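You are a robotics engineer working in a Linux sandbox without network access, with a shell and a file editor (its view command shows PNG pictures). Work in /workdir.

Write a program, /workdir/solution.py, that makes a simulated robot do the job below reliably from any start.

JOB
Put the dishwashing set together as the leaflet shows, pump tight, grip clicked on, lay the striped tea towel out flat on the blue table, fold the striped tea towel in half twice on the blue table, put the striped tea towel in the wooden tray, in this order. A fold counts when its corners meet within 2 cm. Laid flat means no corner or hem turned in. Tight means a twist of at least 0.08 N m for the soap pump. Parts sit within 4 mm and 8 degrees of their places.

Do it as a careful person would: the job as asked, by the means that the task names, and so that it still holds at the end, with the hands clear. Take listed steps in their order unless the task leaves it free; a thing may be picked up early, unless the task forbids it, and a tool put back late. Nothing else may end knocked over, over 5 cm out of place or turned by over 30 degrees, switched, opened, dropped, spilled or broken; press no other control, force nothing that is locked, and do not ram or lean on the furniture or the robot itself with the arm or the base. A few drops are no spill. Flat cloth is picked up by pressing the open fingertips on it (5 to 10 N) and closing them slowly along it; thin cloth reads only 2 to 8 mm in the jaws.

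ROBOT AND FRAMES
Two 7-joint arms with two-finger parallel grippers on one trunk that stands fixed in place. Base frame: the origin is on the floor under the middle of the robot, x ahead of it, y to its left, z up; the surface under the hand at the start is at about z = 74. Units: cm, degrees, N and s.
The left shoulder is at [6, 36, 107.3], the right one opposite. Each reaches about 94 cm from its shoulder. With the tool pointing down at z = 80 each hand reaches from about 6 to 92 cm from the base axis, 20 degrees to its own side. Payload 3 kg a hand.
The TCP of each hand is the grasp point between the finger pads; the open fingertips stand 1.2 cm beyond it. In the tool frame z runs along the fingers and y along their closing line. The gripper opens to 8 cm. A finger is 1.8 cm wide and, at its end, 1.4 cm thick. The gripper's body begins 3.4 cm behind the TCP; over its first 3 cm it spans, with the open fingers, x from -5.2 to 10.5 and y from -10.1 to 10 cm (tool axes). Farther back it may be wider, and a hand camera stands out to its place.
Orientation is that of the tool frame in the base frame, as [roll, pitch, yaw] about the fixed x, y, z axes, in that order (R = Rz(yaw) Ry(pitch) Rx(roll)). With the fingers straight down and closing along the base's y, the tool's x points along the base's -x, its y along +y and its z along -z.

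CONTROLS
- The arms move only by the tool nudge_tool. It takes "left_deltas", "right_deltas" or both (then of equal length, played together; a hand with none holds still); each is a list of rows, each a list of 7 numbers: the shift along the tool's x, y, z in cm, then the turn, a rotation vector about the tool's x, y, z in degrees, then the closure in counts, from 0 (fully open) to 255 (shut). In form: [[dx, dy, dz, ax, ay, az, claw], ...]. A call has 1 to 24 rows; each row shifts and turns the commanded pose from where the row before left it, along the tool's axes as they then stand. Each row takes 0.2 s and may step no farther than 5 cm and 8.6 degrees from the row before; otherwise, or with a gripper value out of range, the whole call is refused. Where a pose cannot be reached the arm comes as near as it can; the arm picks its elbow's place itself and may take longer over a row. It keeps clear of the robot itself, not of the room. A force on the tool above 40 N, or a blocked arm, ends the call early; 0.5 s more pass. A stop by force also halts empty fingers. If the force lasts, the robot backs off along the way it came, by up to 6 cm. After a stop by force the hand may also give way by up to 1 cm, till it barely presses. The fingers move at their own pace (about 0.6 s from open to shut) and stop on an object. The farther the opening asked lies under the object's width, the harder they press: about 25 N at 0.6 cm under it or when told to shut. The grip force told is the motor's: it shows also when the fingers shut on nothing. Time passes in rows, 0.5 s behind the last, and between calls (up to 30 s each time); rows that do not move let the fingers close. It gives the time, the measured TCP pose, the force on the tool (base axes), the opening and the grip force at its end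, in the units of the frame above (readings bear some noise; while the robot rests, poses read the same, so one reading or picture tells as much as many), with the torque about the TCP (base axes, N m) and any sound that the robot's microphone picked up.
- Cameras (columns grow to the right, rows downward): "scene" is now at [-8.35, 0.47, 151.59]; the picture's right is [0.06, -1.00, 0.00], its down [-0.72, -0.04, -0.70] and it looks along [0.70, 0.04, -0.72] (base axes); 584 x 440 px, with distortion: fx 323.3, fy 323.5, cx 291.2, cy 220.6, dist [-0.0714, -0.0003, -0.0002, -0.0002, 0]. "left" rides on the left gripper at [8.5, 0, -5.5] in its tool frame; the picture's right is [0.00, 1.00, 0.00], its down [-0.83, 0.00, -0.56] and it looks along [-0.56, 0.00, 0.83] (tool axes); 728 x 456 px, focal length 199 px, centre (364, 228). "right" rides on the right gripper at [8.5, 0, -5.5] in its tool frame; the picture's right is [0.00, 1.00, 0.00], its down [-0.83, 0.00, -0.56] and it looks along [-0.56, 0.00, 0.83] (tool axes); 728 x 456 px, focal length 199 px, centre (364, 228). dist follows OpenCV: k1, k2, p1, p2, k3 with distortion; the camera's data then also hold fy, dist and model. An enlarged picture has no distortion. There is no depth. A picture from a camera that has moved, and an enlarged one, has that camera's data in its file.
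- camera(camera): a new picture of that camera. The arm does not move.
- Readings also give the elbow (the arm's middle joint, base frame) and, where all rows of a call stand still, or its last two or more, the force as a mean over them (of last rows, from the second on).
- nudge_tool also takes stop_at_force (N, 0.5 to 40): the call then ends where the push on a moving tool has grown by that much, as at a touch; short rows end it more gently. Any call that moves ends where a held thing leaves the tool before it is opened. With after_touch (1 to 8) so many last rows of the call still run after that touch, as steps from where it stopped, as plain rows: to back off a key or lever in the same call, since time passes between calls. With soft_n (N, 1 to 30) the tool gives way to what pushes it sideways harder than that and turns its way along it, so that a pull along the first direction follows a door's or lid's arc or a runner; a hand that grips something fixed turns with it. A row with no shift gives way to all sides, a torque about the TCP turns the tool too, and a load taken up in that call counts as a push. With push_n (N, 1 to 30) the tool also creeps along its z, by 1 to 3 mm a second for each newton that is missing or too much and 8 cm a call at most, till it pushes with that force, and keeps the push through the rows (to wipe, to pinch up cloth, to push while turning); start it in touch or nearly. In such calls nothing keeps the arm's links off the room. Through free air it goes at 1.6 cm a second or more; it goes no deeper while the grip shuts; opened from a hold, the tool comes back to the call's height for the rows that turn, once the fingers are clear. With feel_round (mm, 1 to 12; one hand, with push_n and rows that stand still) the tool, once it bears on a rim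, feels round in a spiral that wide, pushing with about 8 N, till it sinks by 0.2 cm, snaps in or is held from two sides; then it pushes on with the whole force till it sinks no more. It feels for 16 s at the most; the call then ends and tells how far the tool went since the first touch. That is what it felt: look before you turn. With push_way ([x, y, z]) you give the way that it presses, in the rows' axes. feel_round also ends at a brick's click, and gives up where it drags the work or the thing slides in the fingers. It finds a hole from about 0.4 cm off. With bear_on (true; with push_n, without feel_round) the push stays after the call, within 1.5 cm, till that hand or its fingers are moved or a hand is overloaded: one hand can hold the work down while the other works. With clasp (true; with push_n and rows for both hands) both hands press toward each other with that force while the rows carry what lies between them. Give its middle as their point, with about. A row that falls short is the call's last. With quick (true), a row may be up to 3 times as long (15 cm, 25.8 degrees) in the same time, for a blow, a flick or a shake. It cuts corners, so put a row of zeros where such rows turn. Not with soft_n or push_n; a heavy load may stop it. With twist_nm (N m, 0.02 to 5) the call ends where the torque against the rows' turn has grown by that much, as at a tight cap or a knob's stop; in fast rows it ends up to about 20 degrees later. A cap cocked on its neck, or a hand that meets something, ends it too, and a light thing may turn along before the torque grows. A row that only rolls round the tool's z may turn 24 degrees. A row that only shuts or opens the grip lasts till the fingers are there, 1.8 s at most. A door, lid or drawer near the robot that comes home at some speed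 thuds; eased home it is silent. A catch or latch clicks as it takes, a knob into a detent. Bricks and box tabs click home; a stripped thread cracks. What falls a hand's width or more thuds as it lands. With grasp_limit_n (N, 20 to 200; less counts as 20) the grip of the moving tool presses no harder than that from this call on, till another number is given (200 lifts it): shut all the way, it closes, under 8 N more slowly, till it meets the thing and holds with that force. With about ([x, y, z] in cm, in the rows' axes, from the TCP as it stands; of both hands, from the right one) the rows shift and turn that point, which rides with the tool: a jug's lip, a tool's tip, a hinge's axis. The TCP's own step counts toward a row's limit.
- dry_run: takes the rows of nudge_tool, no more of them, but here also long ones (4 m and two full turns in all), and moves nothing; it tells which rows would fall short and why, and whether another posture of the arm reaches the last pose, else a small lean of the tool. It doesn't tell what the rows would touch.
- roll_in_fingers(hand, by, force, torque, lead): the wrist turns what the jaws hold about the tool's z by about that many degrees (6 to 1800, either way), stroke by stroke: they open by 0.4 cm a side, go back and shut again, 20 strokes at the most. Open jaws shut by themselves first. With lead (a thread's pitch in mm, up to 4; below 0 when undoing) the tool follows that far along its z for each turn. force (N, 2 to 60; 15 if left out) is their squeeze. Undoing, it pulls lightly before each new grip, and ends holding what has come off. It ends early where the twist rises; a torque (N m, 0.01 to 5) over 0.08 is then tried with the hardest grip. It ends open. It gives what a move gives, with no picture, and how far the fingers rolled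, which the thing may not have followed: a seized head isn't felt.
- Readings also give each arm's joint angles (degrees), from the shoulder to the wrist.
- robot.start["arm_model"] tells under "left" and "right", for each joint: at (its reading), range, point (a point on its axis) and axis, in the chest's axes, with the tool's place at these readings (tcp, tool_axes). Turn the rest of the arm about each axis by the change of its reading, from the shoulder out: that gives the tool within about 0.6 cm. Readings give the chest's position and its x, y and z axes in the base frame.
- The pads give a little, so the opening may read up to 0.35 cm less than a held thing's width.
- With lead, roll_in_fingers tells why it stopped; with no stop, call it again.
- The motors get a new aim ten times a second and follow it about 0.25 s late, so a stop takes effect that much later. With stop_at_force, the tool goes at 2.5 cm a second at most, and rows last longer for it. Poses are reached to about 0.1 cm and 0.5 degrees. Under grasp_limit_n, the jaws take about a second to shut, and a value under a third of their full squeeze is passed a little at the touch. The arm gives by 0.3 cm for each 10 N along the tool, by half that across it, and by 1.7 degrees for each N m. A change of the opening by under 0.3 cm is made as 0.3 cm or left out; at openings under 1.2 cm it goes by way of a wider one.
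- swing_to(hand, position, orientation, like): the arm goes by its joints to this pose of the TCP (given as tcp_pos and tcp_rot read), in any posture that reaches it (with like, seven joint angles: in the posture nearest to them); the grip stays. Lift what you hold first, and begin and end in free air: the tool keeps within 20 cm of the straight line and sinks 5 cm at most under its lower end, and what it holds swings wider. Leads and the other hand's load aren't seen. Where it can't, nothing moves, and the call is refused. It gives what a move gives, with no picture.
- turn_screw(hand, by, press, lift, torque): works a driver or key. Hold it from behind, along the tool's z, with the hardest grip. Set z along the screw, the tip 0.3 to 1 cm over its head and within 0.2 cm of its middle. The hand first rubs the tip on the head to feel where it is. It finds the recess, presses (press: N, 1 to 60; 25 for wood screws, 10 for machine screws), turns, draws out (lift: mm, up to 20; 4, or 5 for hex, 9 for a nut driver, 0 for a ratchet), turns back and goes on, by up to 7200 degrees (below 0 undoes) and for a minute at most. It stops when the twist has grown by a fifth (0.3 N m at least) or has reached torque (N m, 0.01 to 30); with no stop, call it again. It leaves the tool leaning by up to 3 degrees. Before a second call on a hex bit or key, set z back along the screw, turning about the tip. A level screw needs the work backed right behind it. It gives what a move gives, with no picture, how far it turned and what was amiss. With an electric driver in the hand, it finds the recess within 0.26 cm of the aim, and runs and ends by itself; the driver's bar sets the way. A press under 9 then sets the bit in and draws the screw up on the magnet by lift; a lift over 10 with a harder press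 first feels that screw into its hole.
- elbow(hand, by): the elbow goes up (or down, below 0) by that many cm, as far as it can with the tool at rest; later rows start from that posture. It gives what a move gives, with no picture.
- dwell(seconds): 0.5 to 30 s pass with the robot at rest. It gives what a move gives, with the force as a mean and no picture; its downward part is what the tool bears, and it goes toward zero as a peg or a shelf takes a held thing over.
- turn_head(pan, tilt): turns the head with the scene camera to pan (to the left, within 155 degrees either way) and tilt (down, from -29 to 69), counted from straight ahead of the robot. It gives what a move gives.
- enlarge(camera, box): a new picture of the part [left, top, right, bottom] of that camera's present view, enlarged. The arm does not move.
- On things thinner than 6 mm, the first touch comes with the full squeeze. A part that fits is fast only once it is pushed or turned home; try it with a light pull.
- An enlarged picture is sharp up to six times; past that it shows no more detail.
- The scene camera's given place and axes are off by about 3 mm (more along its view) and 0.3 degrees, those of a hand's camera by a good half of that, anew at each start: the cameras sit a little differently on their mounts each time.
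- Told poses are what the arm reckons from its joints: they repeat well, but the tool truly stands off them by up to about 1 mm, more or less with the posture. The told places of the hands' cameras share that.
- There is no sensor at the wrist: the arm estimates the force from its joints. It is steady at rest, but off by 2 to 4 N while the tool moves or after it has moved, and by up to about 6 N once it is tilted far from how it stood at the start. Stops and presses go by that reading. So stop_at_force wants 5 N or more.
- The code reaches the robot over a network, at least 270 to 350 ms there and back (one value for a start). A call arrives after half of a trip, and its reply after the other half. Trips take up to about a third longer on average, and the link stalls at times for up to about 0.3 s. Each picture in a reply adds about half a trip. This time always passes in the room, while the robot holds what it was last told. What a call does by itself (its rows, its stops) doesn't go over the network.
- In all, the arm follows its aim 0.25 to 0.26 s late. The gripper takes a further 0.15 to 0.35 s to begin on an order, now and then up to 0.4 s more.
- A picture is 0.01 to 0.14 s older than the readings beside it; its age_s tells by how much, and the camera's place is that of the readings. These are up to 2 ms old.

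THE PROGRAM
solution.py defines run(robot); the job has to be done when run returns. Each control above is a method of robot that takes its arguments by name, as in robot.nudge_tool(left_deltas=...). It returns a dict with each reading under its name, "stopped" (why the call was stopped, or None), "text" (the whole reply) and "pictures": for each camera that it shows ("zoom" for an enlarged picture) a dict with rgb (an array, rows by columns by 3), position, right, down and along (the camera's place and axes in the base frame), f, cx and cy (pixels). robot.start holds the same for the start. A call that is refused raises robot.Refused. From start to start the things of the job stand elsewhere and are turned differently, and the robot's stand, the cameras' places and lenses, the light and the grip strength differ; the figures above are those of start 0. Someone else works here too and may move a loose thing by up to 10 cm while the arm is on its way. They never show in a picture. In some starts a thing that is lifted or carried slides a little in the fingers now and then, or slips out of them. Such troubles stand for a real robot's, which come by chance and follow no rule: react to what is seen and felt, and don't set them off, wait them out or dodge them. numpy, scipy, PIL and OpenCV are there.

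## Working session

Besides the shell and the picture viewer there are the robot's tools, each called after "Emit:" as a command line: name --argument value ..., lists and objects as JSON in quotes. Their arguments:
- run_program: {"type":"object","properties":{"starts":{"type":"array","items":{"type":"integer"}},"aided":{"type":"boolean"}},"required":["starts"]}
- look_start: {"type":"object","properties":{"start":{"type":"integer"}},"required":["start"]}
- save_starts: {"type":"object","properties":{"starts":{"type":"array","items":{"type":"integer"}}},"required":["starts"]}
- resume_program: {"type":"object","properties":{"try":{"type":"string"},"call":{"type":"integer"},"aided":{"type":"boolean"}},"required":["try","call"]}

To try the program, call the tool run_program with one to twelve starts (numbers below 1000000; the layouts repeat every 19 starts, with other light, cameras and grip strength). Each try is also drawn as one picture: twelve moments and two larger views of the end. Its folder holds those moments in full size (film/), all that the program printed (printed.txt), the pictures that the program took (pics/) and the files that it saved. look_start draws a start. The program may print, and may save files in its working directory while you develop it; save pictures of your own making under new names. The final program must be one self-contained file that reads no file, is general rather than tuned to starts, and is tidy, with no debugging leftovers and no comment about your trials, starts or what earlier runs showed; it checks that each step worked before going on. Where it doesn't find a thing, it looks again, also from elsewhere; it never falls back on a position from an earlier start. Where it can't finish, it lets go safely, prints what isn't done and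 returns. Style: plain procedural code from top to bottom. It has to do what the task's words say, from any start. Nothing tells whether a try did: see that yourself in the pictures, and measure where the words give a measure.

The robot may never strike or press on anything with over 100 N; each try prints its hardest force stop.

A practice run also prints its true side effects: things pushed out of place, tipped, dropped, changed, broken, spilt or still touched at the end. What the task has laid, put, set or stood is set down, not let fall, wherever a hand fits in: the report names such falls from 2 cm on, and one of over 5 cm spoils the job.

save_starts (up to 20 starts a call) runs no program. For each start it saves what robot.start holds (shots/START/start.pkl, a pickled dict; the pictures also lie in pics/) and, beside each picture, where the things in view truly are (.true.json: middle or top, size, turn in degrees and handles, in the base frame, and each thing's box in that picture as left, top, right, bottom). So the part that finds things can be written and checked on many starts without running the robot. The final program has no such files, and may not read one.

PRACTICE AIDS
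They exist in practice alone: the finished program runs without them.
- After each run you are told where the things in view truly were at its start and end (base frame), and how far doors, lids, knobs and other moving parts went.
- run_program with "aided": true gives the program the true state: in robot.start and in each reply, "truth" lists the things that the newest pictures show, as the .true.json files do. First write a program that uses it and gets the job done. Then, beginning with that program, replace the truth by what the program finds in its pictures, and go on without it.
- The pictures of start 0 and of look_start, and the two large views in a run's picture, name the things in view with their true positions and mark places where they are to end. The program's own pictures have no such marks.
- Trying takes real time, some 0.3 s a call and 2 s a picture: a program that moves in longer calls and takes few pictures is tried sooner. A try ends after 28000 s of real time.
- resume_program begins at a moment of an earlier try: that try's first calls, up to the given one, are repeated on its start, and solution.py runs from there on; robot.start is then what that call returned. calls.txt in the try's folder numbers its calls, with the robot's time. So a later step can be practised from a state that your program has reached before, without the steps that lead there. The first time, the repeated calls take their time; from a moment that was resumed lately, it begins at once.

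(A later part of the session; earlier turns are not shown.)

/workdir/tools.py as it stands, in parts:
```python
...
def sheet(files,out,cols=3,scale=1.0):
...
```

```bash
cd /workdir && cat src/i_cloth.py src/d_motion.py src/e_plan.py src/f_atowel.py
```

```text
# ---------------------------------------------------------------- seeing the towel

LENGTH, WIDTH = 45.0, 31.0
STRIPE_PERIOD, YELLOW_WIDTH = WIDTH / 8, 1.55
CELL = 0.2
CORNER_LIKE = 0.5

# The table from above, in cells from an origin: where the towel lies, and where it is yellow.
Chart = namedtuple("Chart", "origin cloth yellow")

# A tip of the towel's outline: how much it looks like a corner lying flat (0 to 1), the ways of its long and short
# edge, and whether its outermost stripe is yellow.
Tip = namedtuple("Tip", "place score long short yellow")


def cloth_coloured(view, pixels):
    _, red, blue = np.moveaxis(sample(view["shades"], pixels), -1, 0)
    return (red - blue > 0.19) & (np.abs(red - 0.12 + 0.2 * blue) < 0.1) & inside(view, pixels)


def chart_of(view, height=0.2):
    (front, back), (right, left) = world["table"]
    grid = floor_grid((front, back), (right, left), CELL) + [0, 0, height]
    pixels = project(view, grid)
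    light, _, blue = np.moveaxis(sample(view["shades"], pixels), -1, 0)
    hidden, tray = (sample(silhouette(view, things).astype(np.float32), pixels) > 0.5
                    for things in (bodies("tray") + view["blockers"], [(MODELS["tray"], world["things"]["tray"])]))
    cloth = cloth_coloured(view, pixels) & ~hidden
    yellow = ndimage.binary_opening(cloth & (blue < -0.72))
    cloth &= (ndimage.distance_transform_edt(~yellow) < 4.5 / CELL) & (~tray | (light > -0.4) | (blue < -0.6))
    labels, count = ndimage.label(ndimage.binary_opening(ndimage.binary_closing(cloth, iterations=2), iterations=2))
    largest = labels == 1 + np.bincount(labels[yellow], minlength=count + 2)[1:].argmax()
    cloth = ndimage.binary_fill_holes(ndimage.binary_closing(cloth) & ndimage.binary_dilation(largest, iterations=4))
    return Chart(np.array([front, right]), cloth, yellow & cloth)


def read(chart, layer, points):
    cells = np.rint((points - chart.origin) / CELL).astype(int)
    return layer[np.clip(cells[..., 0], 0, layer.shape[0] - 1), np.clip(cells[..., 1], 0, layer.shape[1] - 1)]


def cloth_points(chart):
    return chart.origin + CELL * np.argwhere(chart.cloth)


def rim_points(chart):
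    contours = cv2.findContours(chart.cloth.astype(np.uint8), cv2.RETR_EXTERNAL, cv2.CHAIN_APPROX_NONE)[0]
    return chart.origin + CELL * max(contours, key=cv2.contourArea)[:, 0, ::-1]


def patch(firsts, seconds):
    return np.stack(np.meshgrid(firsts, seconds), -1).reshape(-1, 2)


def as_corner(chart, place):
    """The corner that best matches the chart about this place."""
    places = place + patch(*[np.arange(-0.8, 0.9, 0.2)] * 2)
    axes = np.array([turn(z=angle)[:2, :2].T * [[1], [side]] for angle in range(0, 360, 5) for side in (1, -1)])
    along, off = np.arange(0.4, 4.2, 0.6), [-0.45, -1.0]
    inner = patch(along[::2], np.arange(0.35, 5.3, 0.45))

    def shown(layer, points):
        return read(chart, layer, places[:, None, None] + points @ axes)

    shape = (shown(chart.cloth, np.r_[patch(along, [0.35]), patch([0.35], along)]).mean(-1)
             * (1 - shown(chart.cloth, patch(along, off)).mean(-1)) * (1 - shown(chart.cloth, patch(off, along)).mean(-1)))
    yellow = shown(chart.yellow, inner)
    patterns = [(inner[:, 1] + lead) % STRIPE_PERIOD < YELLOW_WIDTH for lead in (YELLOW_WIDTH, 0)]
    scores = np.array([shape * (yellow[..., pattern].mean(-1) - yellow[..., ~pattern].mean(-1)) for pattern in patterns])
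    colour, where, which = np.unravel_index(scores.argmax(), scores.shape)
    return Tip(places[where], scores.max(), *axes[which], bool(colour))


def tips_of(chart):
    """The pointed places of the towel's outline, the best corners first."""
    rim = rim_points(chart)
    share = read(chart, ndimage.gaussian_filter(chart.cloth.astype(float), 1.5 / CELL), rim)
    pointed = (share == ndimage.minimum_filter1d(share, int(4 / CELL), mode="wrap")) & (share < 0.42)
    return sorted((as_corner(chart, place) for place in rim[pointed]), key=lambda tip: -tip.score)


def edge_run(chart, tip):
    """How far from the corner its long edge lies on top: so far its outermost stripe goes on unbroken."""
    steps = np.arange(1.5, LENGTH, 0.5)
    slope, bend = patch(np.arange(-0.25, 0.26, 0.02), np.arange(-0.012, 0.0121, 0.001)).T[..., None]
    points = tip.place + steps[:, None] * tip.long + (0.9 + slope * steps + bend * steps ** 2)[..., None] * tip.short
    same = read(chart, chart.yellow if tip.yellow else chart.cloth & ~chart.yellow, points)
    return 1.5 + 0.5 * np.cumprod(same[:, 1:] | same[:, :-1], axis=1).sum(1).max()


def leads_to(chart, tip, place):
    """Whether the tip is a corner whose long edge lies on top and runs to the place."""
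    offset = place - tip.place
    return (tip.score > CORNER_LIKE and LENGTH - 11 < np.linalg.norm(offset) < LENGTH + 2 and unit(offset) @ tip.long > 0.85
            and edge_run(chart, tip) > LENGTH / 2)


def oblong(chart):
    """The corners of the smallest rectangle round the towel, in turn, the first two on a side along the stripes."""
    corners = cv2.boxPoints(cv2.minAreaRect(rim_points(chart).astype(np.float32))).astype(float)
    points = cloth_points(chart)
    changes = [(read(chart, chart.yellow, points) != read(chart, chart.yellow, points + unit(corners[k + 1] - corners[k]))).mean()
               for k in (0, 1)]
    return np.roll(corners, -np.argmin(changes), axis=0)


def sides_of(corners):
    """The rectangle's size along and across the stripes."""
    return np.linalg.norm(np.diff(corners[:3], axis=0), axis=1)


def spans(chart, corners):
    """The towel's size at many places between the corners: along the first side, and across it."""
    sizes = []
    for first, second, third, fourth in (corners, np.roll(corners, -1, 0)):
        margin = 2 / np.linalg.norm(fourth - first)
        shares = np.linspace(margin, 1 - margin, 12)[:, None]
        starts, ends = first + shares * (fourth - first), second + shares * (third - second)
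        steps = np.arange(-4, np.linalg.norm(second - first) + 4, 0.1)[:, None, None]
        sizes.append(0.1 * read(chart, chart.cloth, starts + steps * unit(ends - starts)).sum(0))
    return sizes


def flat_corners(chart, tips):
    """The towel's own corners, in the order of oblong, if it lies flat with no corner or hem turned in; else None."""
    clear = [tip for tip in tips if tip.score > 0.75]
    if len(clear) < 4:
        return None
    clear = [min(clear, key=lambda tip: np.linalg.norm(tip.place - corner)) for corner in oblong(chart)]
    corners = np.array([tip.place for tip in clear])
    if sides_of(corners).min() < WIDTH / 2 or not clear[0].yellow == clear[1].yellow != clear[2].yellow == clear[3].yellow:
        return None
    lengths, widths = spans(chart, corners)
    note("flat", fmt(lengths, 1), fmt(widths, 1))
    return corners if lengths.min() > LENGTH - 1.6 and widths.min() > WIDTH - 1.4 else None


def lies_folded(chart, length):
    """Whether the towel is half as wide as when flat and that long, with its layers even."""
    corners = oblong(chart)
    lengths, widths = spans(chart, corners)
    note("folded", fmt(sides_of(corners), 1), fmt(lengths, 1), fmt(widths, 1))
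    excess = sides_of(corners) - [length, WIDTH / 2]
    return excess.max() < 2.5 and np.median(lengths) > length - 2.5 and np.median(widths) > WIDTH / 2 - 2# ---------------------------------------------------------------- moving the arms

SHOULDERS = {"left": np.array([6.0, 36.0]), "right": np.array([6.0, -36.0])}
SHOULDER_HEIGHT = 107.3
EASY_YAW = {"left": -45.0, "right": 45.0}
state = {"robot": None, "reading": None, "claw": {"left": 0, "right": 0}, "heard": "", "hold": None}


class Setback(Exception):
    """A step did not work as it should."""


def command(name, **arguments):
    try:
        reply = getattr(state["robot"], name)(**arguments)
    except state["robot"].Refused as refusal:
        raise Setback(f"a move was refused: {refusal}") from None
    if "left_tcp_pos" in reply:
        state["reading"] = reply
        state["heard"] += "".join(line for line in reply["text"].splitlines() if line.startswith("heard"))
    return reply


def tool(hand):
    frame = shift(*state["reading"][hand + "_tcp_pos"])
    frame[:3, :3] = Rotation.from_euler("xyz", state["reading"][hand + "_tcp_rot"], degrees=True).as_matrix()
    return frame


def opening(hand):
    return state["reading"][hand + "_grip_width"]


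def raised(frame, height):
    return shift(z=height) @ frame


def wrist_turn(hand, frame):
    """How far the pose's yaw lies from the middle of the wrist's range."""
    return wrap(heading(frame[:3, 1]) - 90 - heading(frame[:2, 3] - SHOULDERS[hand]) - EASY_YAW[hand])


def arm_stretch(hand, frame):
    """How far the wrist is from the shoulder at this pose. The arm manages about 21 to 71 cm."""
    x, y, z = apply(inverse(frame), [*SHOULDERS[hand], SHOULDER_HEIGHT])
    return np.hypot(np.hypot(x, y) - 8.8, z + 20.7)


def pose_numbers(hand, frame):
    """The position, yaw, tilt and side tilt of a pose, with the yaw counted within the wrist's range."""
    yaw, tilt, side = Rotation.from_matrix((frame @ turn(y=180))[:3, :3]).as_euler("ZYX", degrees=True)
    middle = heading(frame[:2, 3] - SHOULDERS[hand]) + EASY_YAW[hand]
    return np.r_[frame[:3, 3], middle + wrap(yaw - middle), tilt, -side]


def between(hand, start, goal, step=4.5, count=None):
    """Evenly spaced poses after start, up to goal."""
    first, last = pose_numbers(hand, start), pose_numbers(hand, goal)
    change = last - first
    count = count or int(max(np.linalg.norm(change[:3]) / step, np.abs(change[3:]).sum() / 8)) + 1
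    return [pointing_down(numbers[:3], *numbers[3:]) for numbers in np.linspace(first, last, count + 1)[1:]]


def through(hand, goals, step=4.5):
    """Poses from the present one through all the goals."""
    stops = [tool(hand), *goals]
    return [pose for start, goal in zip(stops, stops[1:]) for pose in between(hand, start, goal, step)]


def rows_for(hand, poses):
    steps = [inverse(start) @ goal for start, goal in zip([tool(hand), *poses], poses)]
    return [[*map(float, step[:3, 3]), *map(float, rotation_vector(step)), state["claw"][hand]] for step in steps]


def play(paths, **options):
    """Sends each hand along its poses. Gives why it stopped early, or None."""
    for first in range(0, len(next(iter(paths.values()))), 24):
        rows = {hand + "_deltas": rows_for(hand, poses[first:first + 24]) for hand, poses in paths.items()}
        for row, *_ in rows.values():
            row[:6] = (row[:6] / np.max([1, np.linalg.norm(row[:3]) / 4.9, np.linalg.norm(row[3:6]) / 8.5])).tolist()
        stopped = command("nudge_tool", **rows, **options)["stopped"]
        if stopped:
            return stopped
    return None


def move(hand, *goals, step=4.5, **options):
    return play({hand: through(hand, goals, step)}, **options)


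def claw_for(width):
    return int(round(np.clip(255 * (1 - width / 8), 0, 255)))


def set_fingers(hand, width, **options):
    state["claw"][hand] = claw_for(width)
    command("nudge_tool", **{hand + "_deltas": [[0, 0, 0, 0, 0, 0, state["claw"][hand]]]}, **options)
    return opening(hand)


def within_reach(hand, goals):
    """Whether the arm can follow the way through the goals."""
    poses = through(hand, goals)
    poses = poses[::-(len(poses) // 24 + 1)][::-1]
    reply = state["robot"].dry_run(**{hand + "_deltas": rows_for(hand, poses)})
    return hand + " hand would fall short" not in reply


# ---------------------------------------------------------------- keeping clear of things

# Boxes in the tool frame, each (lowest corner, highest corner).
HAND_BOXES = [((-1.7, -10.2, -5.0), (1.7, 10.2, -3.4)), ((-2.4, -10.2, -8.0), (2.4, 10.2, -5.0)),
              ((-3.2, -10.2, -11.5), (3.2, 10.2, -8.0)), ((-5.2, -1.7, -8.9), (0.0, 1.7, -4.3)),
              ((7.2, -1.5, -8.7), (11.0, 1.5, -4.5)), ((0.0, -1.5, -11.5), (9.0, 1.5, -6.4)),
              ((-4.6, -4.6, -16.0), (4.6, 4.6, -11.5)), ((-6.0, -6.0, -27.0), (6.0, 6.0, -16.0))]
FINGER_STEPS = [(-0.3, 1.2, 1.5), (-1.8, -0.3, 2.0), (-3.4, -1.8, 2.6)]
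CORNERS = np.array([[x, y, z] for x in (0, 1) for y in (0, 1) for z in (0, 1)])
world = {"things": {}, "table": None, "towel": np.zeros((0, 3)), "seated": []}


def finger_boxes(narrowest, widest):
    """The room that the fingers take up between two openings."""
    return [((-0.9, min(inner, outer), back), (0.9, max(inner, outer), front))
            for back, front, thickness in FINGER_STEPS
            for inner, outer in np.outer([-1, 1], [narrowest / 2, widest / 2 + thickness])]


def obstacles(*but):
    things = [apply(frame, MODELS[name]["points"]) for name, frame in world["things"].items() if name not in but]
    return np.concatenate([world["towel"], *things])


def clearance(pose, boxes, points):
    """The least gap between the boxes at this tool pose and the points, up to 3 cm."""
    low, high = np.moveaxis(np.array(boxes, float), 1, 0)
    local = apply(inverse(pose), points)
    local = local[((local > low.min(0) - 3) & (local < high.max(0) + 3)).all(1)]
    beyond = np.maximum(low[:, None] - local, local - high[:, None])
    return (np.linalg.norm(np.maximum(beyond, 0), axis=-1) + np.minimum(beyond.max(-1), 0)).min(initial=3.0)


def height_over_table(pose, boxes):
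    low, high = np.moveaxis(np.array(boxes, float), 1, 0)
    return apply(pose, low[:, None] + CORNERS * (high - low)[:, None])[..., 2].min() - TABLE


def room_at(pose, fingers, points, own=np.zeros((0, 3))):
    """The least gap round the hand at a pose and on its way in. Only the fingers may touch the own points."""
    gaps = [height_over_table(pose, HAND_BOXES), height_over_table(pose, fingers) + 0.8,
            clearance(pose, HAND_BOXES, own) + 0.8]
    for back in (0, 2.5, 5, 7.5):
        if min(gaps) > 0:
            gaps.append(clearance(pose @ shift(z=-back), HAND_BOXES + fingers, points))
    return min(gaps)


def way_over(hand, start, goal, boxes, points):
    """Stops from start to goal that lead up, across and down, no higher than is needed to pass the points."""
    best = None
    for height in min(start[2, 3], goal[2, 3]) + np.arange(0, 24, 2.0):
        up, down = (raised(pose, max(height - pose[2, 3], 0)) for pose in (start, goal))
        gap = min(min(clearance(pose, boxes, points), height_over_table(pose, boxes), arm_stretch(hand, pose) - 20.5)
                  for pose in between(hand, up, down, 2.0))
        if best is None or gap > best[0] + 0.2:
            best = gap, [up, down, goal]
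        if gap > 1.5:
            break
    return best[1]


def travel(hand, goal, load=(), but=()):
    """Takes the hand, and the load's boxes, over everything to the goal."""
    boxes = HAND_BOXES + finger_boxes(opening(hand), max(opening(hand), 8 - state["claw"][hand] * 8 / 255)) + list(load)
    stopped = move(hand, *way_over(hand, tool(hand), goal, boxes, obstacles(*but)))
    if stopped:
        raise Setback(f"the {hand} hand was stopped on its way: {stopped}")
    if np.linalg.norm(tool(hand)[:3, 3] - goal[:3, 3]) > 1.5:
        raise Setback(f"the {hand} hand fell short")


def towel_heap(view):
    """Points over the crumpled towel, for the hands to keep clear of."""
    grid = floor_grid(*world["table"], 1.0)
    yellow = sample(likeness(view, "yellow"), project(view, grid + [0, 0, 2]), cv2.BORDER_CONSTANT) > 0.5
    labels, count = ndimage.label(ndimage.binary_dilation(yellow, iterations=2))
    heap = labels == 1 + np.bincount(labels[yellow], minlength=count + 2)[1:].argmax()
    depth = ndimage.distance_transform_edt(heap)[heap]
    return np.concatenate([grid[heap] + np.outer(share * np.minimum(depth * 1.5, 7), [0, 0, 1]) for share in (0.5, 1)])
```

```bash
cd /workdir && cat dev/aid.py dev/towel.py dev/x.py dev/e15.py dev/e12.py; cat mk.sh ch.sh lg.sh; ls runs | tail; ls runs/023_start18 runs/023_start18/* | head -80
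```

```text
NAMES={'stoneware organizer':'organizer','drain insert':'insert','amber soap bottle':'bottle','brush cup':'cup','dish soap cake':'cake','pot brush head':'brush head','pot brush grip':'brush grip','pump stand':'stand'}
def tr(name): return [t for t in state['reading']['truth'] if t['name']==name]
def brief(t): return (t['centre'],t['yaw'],t['tilt'])
def show(tag,h='left'):
    r=state['reading']; n=pose_numbers(h,tool(h))
    print(tag,'t',r['t'],np.round(n,2).tolist(),'F',r[h+'_contact_force'],'T',r[h+'_ft_torque'],'w',r[h+'_grip_width'],r[h+'_gripper_force'],r['stopped'] or '',[l for l in r['text'].split('\n') if 'sound' in l or 'heard' in l or 'felt' in l] or '')
def joints(h='left'): return state['reading'][h+'_joint angles']
def zoom_box(c,P,rad,W,H):
    u,v=project(c,P); z=(np.array(P)-c['position'])@c['along']
    hh=min(max(c['f']*rad/z,H/12),H/2); hw=hh*W/H
    u=np.clip(u,hw,W-hw); v=np.clip(v,hh,H-hh)
    return [int(b) for b in (u-hw,v-hh,u+hw,v+hh)]
def zoom_hand(h,P,rad):
    T=tool(h); R=T[:3,:3]
    c=dict(position=apply(T,[8.5,0,-5.5]),right=R@[0,1,0],down=R@[-.827,0,-.562],along=R@[-.562,0,.827],f=198.9,cx=364,cy=228)
    return state['robot'].enlarge(camera=h,box=zoom_box(c,P,rad,728,456))['pictures']['zoom']
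def zoom_scene(P,rad):
    c={k:np.array(v) for k,v in state['scene'].items() if k in('position','right','down','along','f','cx','cy')}
    return state['robot'].enlarge(camera='scene',box=zoom_box(c,P,rad,584,440))['pictures']['zoom']
def aided_world():
    W=world['things']; W.clear(); pads=[]
    for t in state['reading']['truth']:
        if t['name'] in NAMES: W[NAMES[t['name']]]=shift(*t['centre'][:2],t['foot_top_z'][0])@turn(z=t['yaw'])
        if t['name']=='scouring pad': pads.append(shift(*t['centre'][:2],t['foot_top_z'][0])@turn(z=t['yaw']))
        if t['name']=='leaflet':
            F=shift(*t['centre'][:2],74)@turn(z=t['yaw'])
            world['fixed']=apply(F,[[a,-9.65+s*.4,s] for a in np.arange(-21,21.1,1.) for s in np.arange(0,26.6,1.)])
        if t['name']=='striped tea towel':
            c=np.array(t['corners'])[:,:2]; m=c.mean(0)
            world['towel']=np.array([[*(m+(a+(b-a)*s-m)*k),74+h] for a,b in zip(c,np.roll(c,1,0)) for s in np.linspace(0,1,12) for k,h in ((1,1),(1,3),(.7,5),(.3,7))])
    if len(pads)==2: W['pink pad'],W['blue pad']=pads
    for t in tr('soap pump'): state['pump']=t
def begin(robot):
    state['robot']=robot; state['reading']=robot.start
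    if 'scene' in robot.start.get('pictures',{}): state['scene']=robot.start['pictures']['scene']
    for h in ('left','right'):
        state['claw'][h]=claw_for(opening(h)) if robot.start[h+'_gripper_force']<5 else 255
TRUE={v:k for k,v in NAMES.items()}; TRUE.update({'pink pad':'scouring pad','blue pad':'scouring pad','pump':'soap pump','tray':'wooden tray'})
VERB={'find':0,'recheck':0,'plan':0,'grip':0,'above':0}
def truth_of(name,frame):
    c=middle_of(name,frame); T=[t for t in state['reading'].get('truth',[]) if t['name']==TRUE.get(name) and 'centre' in t]
    return (min(T,key=lambda t:np.linalg.norm(c-t['centre'])),c) if T else (None,c)
def err(name,frame):
    if frame is None: return 'none'
    t,c=truth_of(name,frame)
    if t is None: return '@'+fmt(c)
    e=c-t['centre']; s='e'+fmt(e@tool('left')[:3,:3])
    if name in('organizer','insert','pink pad','blue pad'): s+=' y%.1f'%wrap(heading(frame[:,0])-t['yaw'],360 if name=='organizer' else 180)
    if t['tilt']>1 : s+=' tilt%d/%d'%(t['tilt'],np.degrees(np.arccos(np.clip(frame[2,2],-1,1))))
    return s
def fmt(a,n=2): return '['+' '.join('%.*f'%(n,x) for x in np.ravel(a))+']'
LOG=open('log.txt','w')
def say(*a):
    LOG.write('%6.1f '%state['reading']['t']+' '.join(str(x) for x in a)+'\n'); LOG.flush()
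def sounds():
    r=state['reading']; return {k:v for k,v in r.items() if 'sound' in k or 'heard' in k or 'felt' in k or 'feel' in k} or ''
def note(kind,*a):
    r=state['reading']
    if kind in('find','recheck','target'): say(kind,a[0],'%.2f'%a[1],err(a[0],a[2]))
    elif kind=='calibrate': say(kind,fmt(a[0][2:]),fmt(a[1],3))
    elif kind=='plan': say(kind,a[0],'%.2f'%a[1],*[fmt(pose_numbers('left',p),0) for p in a[2:]])
    elif kind=='verify': say(kind,a[0],'%.2f'%a[1],err(a[0],a[2]),'off',fmt(a[3]),'lean %.2f %.0f'%a[4:])
    elif kind=='grip': say(kind,a[0],opening('left'),r['left_gripper_force'],'q',fmt(joints(),0))
    elif kind=='held':
        name,kept,score,d=a; H=tool('left'); say(kind,name,'w',opening('left'),'kin',err(name,H@state['held']),'%.2f %.2f slide %.2f'%(kept,score,d))
    elif kind in('above','lowered','seated','feel'):
        t,_=truth_of(a[0],world['things'][a[0]] if kind=='seated' else tool('left')@state['held']); o=tr('stoneware organizer'); rel=''
        if t and o: rel=fmt(apply(inverse(shift(*o[0]['centre'][:2],74)@turn(z=o[0]['yaw'])),t['centre']))+' yaw %d tilt %d'%(t['yaw']-o[0]['yaw'],t['tilt'])
        say(kind,a[0],*['%.2f'%x for x in a[1:]],rel,'F',r['left_contact_force'],(r['stopped'] or '')[:50])
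    else: say(kind,*a)
_command=command
def command(name,**k):
    r=_command(name,**k)
    extra=[l for l in r.get('text','').split('\n') if any(w in l for w in('sound','heard','click','thud','crack','left the','short'))]
    if extra or (r.get('stopped') and 'stop_at_force' not in k): say('   !',name,(r.get('stopped') or '')[:130],[e[:150] for e in extra if not e.startswith('stopped')])
    return r
import time
def tow():
    t=tr('striped tea towel')
    return (' '.join(fmt(c,1) for c in t[0]['own_corners'])+' open %s top %s'%(t[0]['lies_open'],t[0]['top_z'])) if t else ''
NCH=[0]
def drawchart(view,ch,tips,half=(22,34),s=8):
    P=cloth_points(ch); c=(P.min(0)+P.max(0))/2
    G=floor_grid((c[0]-half[0],c[0]+half[0]),(c[1]-half[1],c[1]+half[1]),1/s)[::-1,::-1][:2*half[0]*s,:2*half[1]*s]+[0,0,.2]
    im=sample(view['rgb'][:,:,::-1].copy(),project(view,G),cv2.BORDER_CONSTANT)
    px=lambda p:(int((c[1]-p[1]+half[1])*s),int((c[0]-p[0]+half[0])*s))
    for p in rim_points(ch)[::2]: cv2.circle(im,px(p),0,(255,0,0),-1)
    for t in tips:
        if t.score<.25: cv2.circle(im,px(t.place),3,(120,0,120),-1); continue
        col=(0,0,255) if t.score>CORNER_LIKE else (120,0,120)
        cv2.line(im,px(t.place),px(t.place+4*t.long),col,2); cv2.line(im,px(t.place),px(t.place+2*t.short),col,1)
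        cv2.putText(im,'%d%s'%(100*t.score,'WY'[t.yellow]),px(t.place),0,.55,(0,0,0),2,cv2.LINE_AA)
    for t in tr('striped tea towel'):
        for k,q in enumerate(t['own_corners']): cv2.putText(im,str(k),(px(q)[0]-5,px(q)[1]+5),0,.55,(0,255,0),2)
    cv2.putText(im,'#%d t%d'%(NCH[0],state['reading']['t']),(3,16),0,.55,(255,255,255),1)
    cv2.imwrite('chart%02d.jpg'%NCH[0],im); NCH[0]+=1
_note=note
def note(kind,*a):
    if kind=='chart':
        say('chart #%d'%NCH[0],'area %.2f'%(a[1].cloth.sum()*CELL**2/LENGTH/WIDTH),tow()); drawchart(*a[:3])
    elif kind=='pressed': say(kind,*['%s z%.2f F%.1f'%(h[0],tool(h)[2,3],state['reading'][h+'_contact_force'][2]) for h in a])
    elif kind=='pinch': say(kind,*[opening(h) for h in a],tow())
    elif kind=='span': say(kind,'%.1f'%a[0],state['reading']['left_contact_force'],state['reading']['right_contact_force'],tow())
    else: _note(kind,*a)
def true_world(T):
    t=[t.get('centre') or t['top'] for t in T if t['name'] in('tray','wooden tray')][0]; W=world['things']; W.clear()
    world['table']=(t[0]-20.1,t[0]+39.9),(t[1]-23,t[1]+97); W['tray']=shift(t[0],t[1],74); world['tray rim']=t[1]+11
    for t in T:
        if t['name']=='leaflet': W['leaflet']=shift(*t['centre'][:2],74)@turn(z=t['yaw']+90)@shift(x=-9.65)
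        if t['name']=='pump stand': W['stand']=shift(*t['centre'][:2],74)@turn(z=t['yaw'])
def fresh_lenses():
    P={c:state['robot'].camera(camera=c) for c in('scene','left','right')}
    state['reading']=dict(state['reading'],pictures={c:P[c]['pictures'][c] for c in P}); learn_lenses()
    return [t for c in P for t in P[c]['truth']]
def clear_table():
    """dev only: throws the parts off to the left"""
    play({hand: between(hand, tool(hand), PARKED[hand], count=24) for hand in PARKED})
    T=state['robot'].camera(camera='scene')['truth']; true_world(T); ty=world['things']['tray'][1,3]; f=world['table'][0][0]
    L=[t for t in T if t['name'] in TRUE.values() and t['name'] not in('wooden tray','pump stand') and (t['centre'][1]-ty<68 or 'organ' in t['name'])]
    for t in sorted(L,key=lambda t:-t['centre'][2]):
        c=np.array(t['centre']); yaw=t['yaw']; z=max(2*c[2]-74-1.8,75.5)
        if 'organ' in t['name']: c[:2]+=2.1*turn(z=yaw)[:2,0]; yaw+=90; z=76.6
        if 'pad' in t['name']: z=78
        if 'pump' in t['name']: z=76
        yaw=wrap(yaw+45,180)-45
        state['claw']['left']=claw_for(4 if 'organ' in t['name'] else 7.5)
        move('left',reaching('left',np.r_[c[:2],96],yaw),reaching('left',np.r_[c[:2],z],yaw)); set_fingers('left',0)
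        move('left',reaching('left',np.r_[c[:2],96],yaw),reaching('left',np.array([max(f-8,22),ty+112,96]),-20)); set_fingers('left',8)
def clear_parts():
    """dev only: throws the loose parts off to the left and pretends they are seated"""
    ty=world['things']['tray'][1,3]; f=world['table'][0][0]
    park('left'); T=state['robot'].camera(camera='scene')['truth']
    for n in SEATS:
        t=truth_of(n,world['things'][n])[0] if 0 else None
    L=[t for t in T if t['name'] in TRUE.values() and t['name'] not in('wooden tray','pump stand','stoneware organizer') and t['centre'][1]-ty<70]
    for t in sorted(L,key=lambda t:-t['centre'][2]):
        c=np.array(t['centre']); yaw=t['yaw']; z=max(2*c[2]-74-1.8,75.5)
        if 'pad' in t['name']: z=78
        if 'pump' in t['name']: z=76
        yaw=wrap(yaw+45,180)-45
        state['claw']['left']=claw_for(7.5)
        try:
            move('left',reaching('left',np.r_[c[:2],96],yaw),reaching('left',np.r_[c[:2],z],yaw)); set_fingers('left',0)
            move('left',reaching('left',np.r_[c[:2],96],yaw),reaching('left',np.array([max(f-8,22),ty+112,96]),-20)); set_fingers('left',8)
        except Setback as e: say('clear',e)
    for n in SEATS: world['things'][n]=seat_of(n)
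NS=[0]
def snap(tag=''):
    c=np.mean([tool(h)[:3,3] for h in holding],axis=0) if holding else spot(17,22)
    c[2]=74+(c[2]-74)*.45
    v=look('scene',c,26 if len(holding)!=1 else 22); im=cv2.resize(v['rgb'][:,:,::-1],(400,300),interpolation=cv2.INTER_AREA)
    cv2.putText(im,'s%d t%d %s'%(NS[0],state['reading']['t'],tag),(3,16),0,.55,(0,0,255),2); cv2.imwrite('snap%03d.jpg'%NS[0],im); NS[0]+=1
_carry=carry_cloth
import sys
def carry_cloth(goals,step=4.0,**o):
    if state['reading']['t']>LIMIT[0]: raise TimeoutError
    _carry(goals,step,**o); who=sys._getframe(1).f_code.co_name
    miss=[np.linalg.norm(tool(h)[:3,3]-g[:3,3]) for h,g in goals.items()]
    if max(miss)>1 and not o: say('  miss',who,fmt(miss,1))
    if who in SNAP and step<=2.0 or (who=='lay_down' and 'lay_down' in SNAP and step==2.5): snap(who)
_release=release
def release(*h,**k):
    _release(*h,**k); say('released',h,k,tow())
LIMIT=[1e9]
SNAP=['drape','lay_down']
import traceback
def setup(robot,error):
    begin(robot); true_world(fresh_lenses()); lenses['left']['error']=np.array(error)
    say('table',world['table'],'leaflet',fmt(world['things']['leaflet'][:2,3],1) if 'leaflet' in world['things'] else None,tow())
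def own(): return np.array(tr('striped tea towel')[0]['own_corners'])[:,:2]
def st(tag,*hands):
    r=state['reading']; say(tag,*['%s z%.2f F%s w%.2f'%(h[0],tool(h)[2,3],fmt(r[h+'_contact_force'],1),opening(h)) for h in hands],tow())
def shot(tag='',c=None,r=30):
    if c is None: c=np.r_[own().mean(0),75]
    v=look('scene',c,r); im=cv2.resize(v['rgb'][:,:,::-1],(400,300),interpolation=cv2.INTER_AREA)
    cv2.putText(im,'s%d t%d %s'%(NS[0],state['reading']['t'],tag),(3,16),0,.55,(0,0,255),2); cv2.imwrite('snap%03d.jpg'%NS[0],im); NS[0]+=1
def touch(poses,width,force,n=6):
    for h,p in poses.items(): state['claw'][h]=claw_for(width)
    for h,p in poses.items():
        if np.linalg.norm(tool(h)[:3,3]-raised(p,6)[:3,3])>1: travel(h,raised(p,6))
    move_both({h:raised(p,0.8) for h,p in poses.items()},step=1.5)
    command('nudge_tool',**{h+'_deltas':[[0,0,0,0,0,0,state['claw'][h]]]*n for h in poses},push_n=force); st('pressed',*poses)
def drag(points,way,force=5,width=6):
    poses={h:plan_pinch(h,np.array(p,float),np.array([0,1.]),np.array([-1.,0])).pose for h,p in points.items()}
    touch(poses,width,force); n=int(np.linalg.norm(way)/0.8)+1
    command('nudge_tool',**{h+'_deltas':[[*map(float,poses[h][:3,:3].T@np.r_[way,0]/n),0,0,0,state['claw'][h]]]*n for h in poses},push_n=force); st('dragged',*poses)
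    move_both({h:raised(tool(h),6) for h in poses},step=2); st('up',*poses)
def shut(slides,width,force,n):
    command('nudge_tool',**{h+'_deltas':[[0,float(s/n),0,0,0,0,claw_for(w)] for w in np.linspace(width,0,n+1)[1:]] for h,s in slides.items()},push_n=force,grasp_limit_n=200)
    for h in slides: state['claw'][h]=255
    st('shut',*slides)
def go(goals,step=2.5):
    s=move_both(goals,step); st('go'+(' STOP '+s[:40] if s else ''),*goals)
def wipe_off(hands,way,width=4,length=6):
    for h in hands: state['claw'][h]=claw_for(width)
    go({h:shift(*(np.array(way)*length),0)@tool(h) for h in hands},1.0)
    go({h:raised(tool(h),8) for h in hands})
def step(f,*a):
    try: f(*a)
    except Exception: say('ERR',traceback.format_exc()[-700:])
def fold1(width=8):
    c=own(); right=c[c[:,1]<c[:,1].mean()].mean(0); left=c[c[:,1]>c[:,1].mean()].mean(0); e=unit(left-right); n=np.array([e[1],-e[0]])
    P={'left':plan_pinch('left',left-1.5*e,n,e).pose,'right':plan_pinch('right',right+1.5*e,n,-e).pose}
    touch(P,width,7); shut({h:0 for h in P},width,7,10); shot('shut')
    mid=(left+right)/2; end=np.array([world['table'][0][0]+22,mid[1]])
    at=lambda back,h:{k:shift(*(end-back*n-mid),h)@p for k,p in P.items()}
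    go({h:raised(p,16) for h,p in P.items()}); shot('up')
    go(at(19,15)); go(at(4,2.5),2); shot('low'); go(at(0,1.0),1.5)
    wipe_off(P,n); shot('fold1'); see_towel(); say(tr('striped tea towel'))
def fold2(width=8):
    c=np.array(tr('striped tea towel')[0]['corners'])[:,:2]; mid=c.mean(0); o=own()
    e=unit(o[o[:,1]>mid[1]].mean(0)-o[o[:,1]<mid[1]].mean(0)); mid+=e*((o.mean(0)-mid)@e)
    stand_back('left'); p=plan_pinch('right',mid,e,np.array([-1.,0])).pose
    touch({'right':p},width,7); shut({'right':0},width,7,10); shot('shut',r=20)
    go({'right':raised(p,12)}); shot('half',np.r_[mid,82],20)
    go({'right':raised(p,24)}); shot('up',np.r_[mid,86],18)
    at=lambda back,h:{'right':shift(*(-e*(12-back)),h)@p}
    go(at(27,22)); go(at(4,2.5),2); shot('low',np.r_[mid,76],18); go(at(0,1.3),1.5)
    wipe_off(['right'],-e); shot('fold2',np.r_[mid,75],18); see_towel(); say(tr('striped tea towel'))
def run(robot):
    setup(robot,[0.06,-0.03,-0.42]); LIMIT[0]=state['reading']['t']+215
    world['things']['leaflet']=shift(80,23,74); done=set()
    try: do_towel(done)
    except TimeoutError: pass
    say('DONE',done,tow()); shot('end')
def run(robot):
    begin(robot)
    try:
        survey(); persist(shift_organizer,PARTITION)
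    except Setback as e: say('GAVE UP',e)
    say('organizer',err('organizer',world['things']['organizer']),fmt(world['things']['organizer'][:2,3]-spot(0,-11)[:2],1))
    clear_parts(); say('cleared'); t0=state['reading']['t']; LIMIT[0]=t0+650
    try:
        try: corners=lay_flat()
        except Setback as e:
            say('NOT FLAT',e); corners=oblong(see_towel()[0])
        say('FLAT',tr('striped tea towel'))
        corners=fold_twice(corners); say('FOLDED',tr('striped tea towel'))
        put_in_tray(corners); say('IN TRAY',tr('striped tea towel'))
    except (Setback,TimeoutError) as e:
        say('GAVE UP',repr(e))
        if holding: release(*holding)
    park('left','right')
#!/bin/bash
# usage: ./mk.sh abcde [extra files]
cd /workdir; p=$1; shift
cat $(ls src/[$p]_*.py) "$@" > solution.py && python -m py_compile solution.py && wc -l solution.py
#!/bin/bash
# ch.sh RUN START [first last] [cols scale]: sheet of chart pictures
rm -f v.png; python - "$@" <<'P'
import sys,glob; from tools import *
a=sys.argv[1:]; F=[f for s in a[1].split(',') for f in sorted(glob.glob(f'runs/{a[0]}_start{s}/chart*.jpg'))[int(a[2]) if len(a)>2 else 0:int(a[3]) if len(a)>3 else 99]]
sheet(F,'v.png',int(a[4]) if len(a)>4 else 4,float(a[5]) if len(a)>5 else .65)
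P
#!/bin/bash
# lg.sh run pattern [starts]
r=$1; p=$2; shift 2
for d in runs/${r}_start*; do s=${d##*start}; if [ $# -gt 0 ] && [[ ! " $* " =~ " $s " ]]; then continue; fi; echo "== $s"; grep -E "$p" $d/log.txt | sed 's/-0\.00/0/g; s/0\.00\b/0/g; s/  */ /g' | cut -c1-${W:-170}; done
019_start16
019_start18
019_start3
019_start4
019_start7
019_start9
020_start18
021_start18
022_start18
023_start18
runs/023_start18/calls.txt
runs/023_start18/chart00.jpg
runs/023_start18/chart01.jpg
runs/023_start18/chart02.jpg
runs/023_start18/chart03.jpg
runs/023_start18/chart04.jpg
runs/023_start18/chart05.jpg
runs/023_start18/chart06.jpg
runs/023_start18/chart07.jpg
runs/023_start18/chart08.jpg
runs/023_start18/chart09.jpg
runs/023_start18/chart10.jpg
runs/023_start18/chart11.jpg
runs/023_start18/chart12.jpg
runs/023_start18/chart13.jpg
runs/023_start18/chart14.jpg
runs/023_start18/chart15.jpg
runs/023_start18/chart16.jpg
runs/023_start18/chart17.jpg
runs/023_start18/chart18.jpg
runs/023_start18/chart19.jpg
runs/023_start18/chart20.jpg
runs/023_start18/chart21.jpg
runs/023_start18/chart22.jpg
runs/023_start18/chart23.jpg
runs/023_start18/film.png
runs/023_start18/log.txt
runs/023_start18/printed.txt
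runs/023_start18/snap000.jpg
runs/023_start18/snap001.jpg
runs/023_start18/snap002.jpg
runs/023_start18/snap003.jpg
runs/023_start18/snap004.jpg
runs/023_start18/snap005.jpg
runs/023_start18/snap006.jpg
runs/023_start18/snap007.jpg
runs/023_start18/snap008.jpg
runs/023_start18/snap009.jpg
runs/023_start18/solution.py

runs/023_start18:
calls.txt
chart00.jpg
chart01.jpg
chart02.jpg
chart03.jpg
chart04.jpg
chart05.jpg
chart06.jpg
chart07.jpg
chart08.jpg
chart09.jpg
chart10.jpg
chart11.jpg
chart12.jpg
chart13.jpg
chart14.jpg
chart15.jpg
chart16.jpg
chart17.jpg
chart18.jpg
chart19.jpg
chart20.jpg
chart21.jpg
chart22.jpg
chart23.jpg
film
film.png
log.txt
pics
printed.txt
snap000.jpg
snap001.jpg
snap002.jpg
snap003.jpg
snap004.jpg
snap005.jpg
snap006.jpg
snap007.jpg
snap008.jpg
```

View /workdir/v.png

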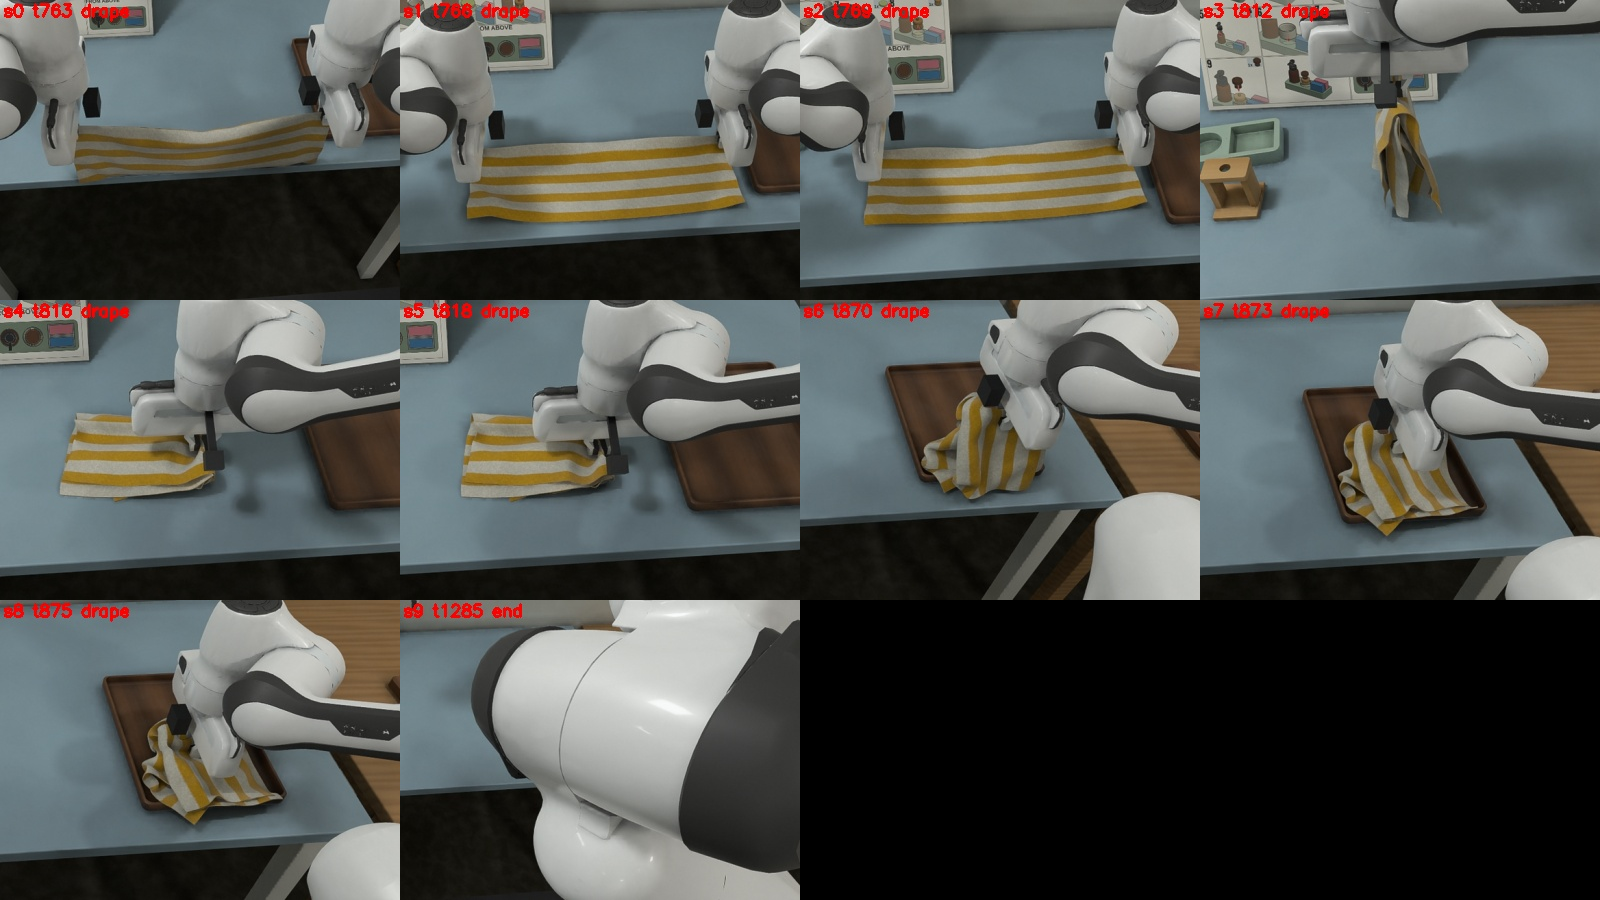

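```bash
cd /workdir && head -50 runs/023_start18/log.txt | cut -c1-260; rm -f v.png; python -c "
from tools import *
d='runs/023_start18/'
sheet([d+'chart01.jpg',d+'chart02.jpg',d+'chart03.jpg',d+'snap003.jpg',d+'snap004.jpg',d+'snap005.jpg'],'v.png',3,1.0)"; ls runs/023_start18/pics | head -50
```

```text
 715.2 table ((39.9, 99.9), (-65.0, 55.0)) leaflet None [41.1 -28.3 74.3] [72.5 -28.3 74.1] [72.1 16.7 74.5] [41.1 16.4 74.1] open 0.99 top 74.6
 725.3 find tray 0.78 e[0.02 -0.01 0.00]
 735.4 chart #0 area 1.05 [41.1 -28.3 74.3] [72.5 -28.3 74.1] [72.1 16.7 74.5] [41.1 16.4 74.1] open 0.99 top 74.6
 735.4 flat [45.8 45.2 45.4 45.4 45.4 45.6 45.4 45.8 45.8 45.6 45.8 45.4] [31.8 31.8 32.0 32.2 32.0 32.2 32.2 32.1 32.4 32.4 32.2 32.6]
 735.4 take left [56.7 15.3 75.3 -89.4 -0.0 -0.0] 0.0 6
 735.4 take right [57.2 -27.3 75.3 90.6 -0.0 -0.0] -0.0 6
 748.7 pressed l z75.48 F7.7 r z75.38 F9.3
 754.9 pinch 0.25 0.25 [43.8 -28.8 74.3] [70.1 -28.3 74.1] [69.8 16.9 74.6] [43.5 16.6 74.1] open 0.88 top 76.7
 754.9 middle left [14.5 14.4 14.3 14.4 14.7 15.1 15.1 14.8 nan nan] [0.0 0.0 0.0 0.0 0.1 0.5 0.6 0.5 nan nan]
 754.9 middle right [14.1 14.1 14.1 14.0 14.0 14.9 14.8 14.5 nan nan] [0.2 0.3 0.3 0.2 0.1 0.3 0.4 0.5 nan nan]
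 776.3 released ('left', 'right') {'wipe': array([4.5, 0. ])} [49.4 -28.6 75.8] [50.4 -28.0 75.2] [49.9 16.8 74.1] [49.2 16.7 74.1] open 0.51 top 75.8
 784.3 chart #1 area 0.52 [49.4 -28.6 75.8] [50.4 -28.0 75.2] [49.9 16.8 74.1] [49.2 16.7 74.1] open 0.51 top 75.8
 784.3 flat [46.3 46.1 45.9 45.9 45.4 45.5 45.9 45.9 45.5 45.5 45.9 45.9] [16.2 16.0 16.2 16.2 16.0 15.8 16.0 15.8 16.0 15.8 15.8 15.8]
 784.3 folded [46.4 16.7] [46.3 46.0 46.0 45.8 45.6 45.6 45.9 45.8 45.4 45.4 45.8 45.8] [16.2 16.0 16.2 16.2 16.0 15.8 16.0 15.8 16.0 15.8 15.8 15.8]
 790.1 take right [56.7 -6.3 75.3 0.8 -0.0 -0.0] -0.0 8
 799.9 pressed r z75.44 F7.5
 803.8 pinch 0.31 [50.2 -25.1 75.8] [51.2 -24.4 75.3] [50.4 13.8 74.1] [49.8 11.8 74.1] open 0.42 top 77.8
 803.8 middle right [19.2 19.0 nan nan nan nan nan nan nan nan] [-0.2 -0.2 nan nan nan nan nan nan nan nan]
 810.7    ! nudge_tool  ['right hand out of reach, approached as far as the arm can: row 6 (row 6: joint 1 at its end (1 is at the shoulder); short by 0.4 cm and 0.0 degrees)']
 812.0    ! nudge_tool  ['right hand out of reach, approached as far as the arm can: row 2 (row 2: joint 1 at its end (1 is at the shoulder); short by 1.8 cm and 0.0 degrees)']
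 812.0   miss drape [1.8]
 831.1 released ('right',) {'wipe': array([ 0. , -4.5])} [49.2 -8.1 74.1] [53.2 -7.0 74.1] [50.6 -1.1 74.1] [53.0 -1.7 74.5] open 0.26 top 77.4
 833.8 find tray 0.80 e[0.04 0.02 0.00]
 843.7 chart #2 area 0.27 [49.2 -8.1 74.1] [53.2 -7.0 74.1] [50.6 -1.1 74.1] [53.0 -1.7 74.5] open 0.26 top 77.4
 843.7 folded [24.3 16.2] [22.8 23.4 23.9 23.9 23.6 23.8 23.7 23.7 23.8 24.0 24.1 23.7] [15.5 15.6 15.4 15.8 15.9 16.1 16.0 16.2 16.1 15.7 15.4 15.0]
 849.6 take right [56.9 -19.3 75.3 -3.8 -0.0 0.0] 4.0 8
 859.5 pressed r z75.60 F7.1
 862.0 pinch 1.54 [49.6 -6.0 74.1] [53.2 -5.2 74.1] [51.3 0.5 74.1] [53.6 -0.7 74.5] open 0.21 top 78.7
 885.1 released ('right',) {} [45.1 -39.7 77.5] [50.8 -49.8 74.6] [48.0 -52.1 74.6] [48.9 -51.0 74.8] open 0.25 top 79.3
 889.2 find tray 0.33 e[0.00 0.04 -0.00]
 892.3 chart #3 area 0.24 [45.1 -39.7 77.5] [50.8 -49.8 74.6] [48.0 -52.1 74.6] [48.9 -51.0 74.8] open 0.25 top 79.3
 892.3 folded [22.9 21.1] [6.4 9.7 13.3 16.4 18.7 21.6 21.9 21.9 21.1 20.9 20.3 19.4] [14.1 15.2 16.8 17.1 17.5 18.3 19.7 20.5 18.4 14.8 10.8 8.1]
 892.3 folded [22.9 21.1] [6.4 9.7 13.3 16.4 18.7 21.6 21.9 21.9 21.1 20.9 20.3 19.4] [14.1 15.2 16.8 17.1 17.5 18.3 19.7 20.5 18.4 14.8 10.8 8.1]
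 892.3 SETBACK the right hand cannot get at the towel
 894.9 find tray 0.33 e[0.10 0.00 -0.00]
 904.9 chart #4 area 0.20 [45.1 -39.7 77.5] [50.8 -49.8 74.6] [48.0 -52.1 74.6] [48.9 -51.0 74.8] open 0.25 top 79.3
 904.9 SETBACK the right hand cannot get at the towel
 914.7 find tray 0.33 e[-0.00 0.02 -0.00]
 924.6 chart #5 area 0.20 [45.1 -39.7 77.5] [50.8 -49.8 74.6] [48.0 -52.1 74.6] [48.9 -51.0 74.8] open 0.25 top 79.3
 924.6 SETBACK the right hand cannot get at the towel
 933.6 find tray 0.34 e[0.02 0.01 0.00]
 943.4 chart #6 area 0.19 [45.1 -39.7 77.5] [50.8 -49.8 74.6] [48.0 -52.1 74.6] [48.9 -51.0 74.8] open 0.25 top 79.3
 943.4 SETBACK the right hand cannot get at the towel
 952.9 find tray 0.31 e[0.01 0.02 0.00]
 962.5 chart #7 area 0.20 [45.1 -39.7 77.5] [50.8 -49.8 74.6] [48.0 -52.1 74.6] [48.9 -51.0 74.8] open 0.25 top 79.3
 962.5 SETBACK the right hand cannot get at the towel
 971.7 find tray 0.32 e[-0.00 -0.02 -0.00]
 982.3 chart #8 area 0.19 [45.1 -39.7 77.5] [50.8 -49.8 74.6] [48.0 -52.1 74.6] [48.9 -51.0 74.8] open 0.25 top 79.3
 982.3 SETBACK the right hand cannot get at the towel
 991.8 find tray 0.35 e[0.02 0.01 -0.00]
313_zoom.json
313_zoom.png
314_scene.json
314_scene.png
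315_left.json
315_left.png
316_right.json
316_right.png
319_zoom.json
319_zoom.png
322_zoom.json
322_zoom.png
330_zoom.json
330_zoom.png
331_zoom.json
331_zoom.png
336_zoom.json
336_zoom.png
338_zoom.json
338_zoom.png
340_zoom.json
340_zoom.png
347_zoom.json
347_zoom.png
355_zoom.json
355_zoom.png
360_zoom.json
360_zoom.png
362_zoom.json
362_zoom.png
364_zoom.json
364_zoom.png
370_zoom.json
370_zoom.png
374_zoom.json
374_zoom.png
385_zoom.json
385_zoom.png
387_zoom.json
387_zoom.png
389_zoom.json
389_zoom.png
397_zoom.json
397_zoom.png
399_zoom.json
399_zoom.png
401_zoom.json
401_zoom.png
404_zoom.json
404_zoom.png
```

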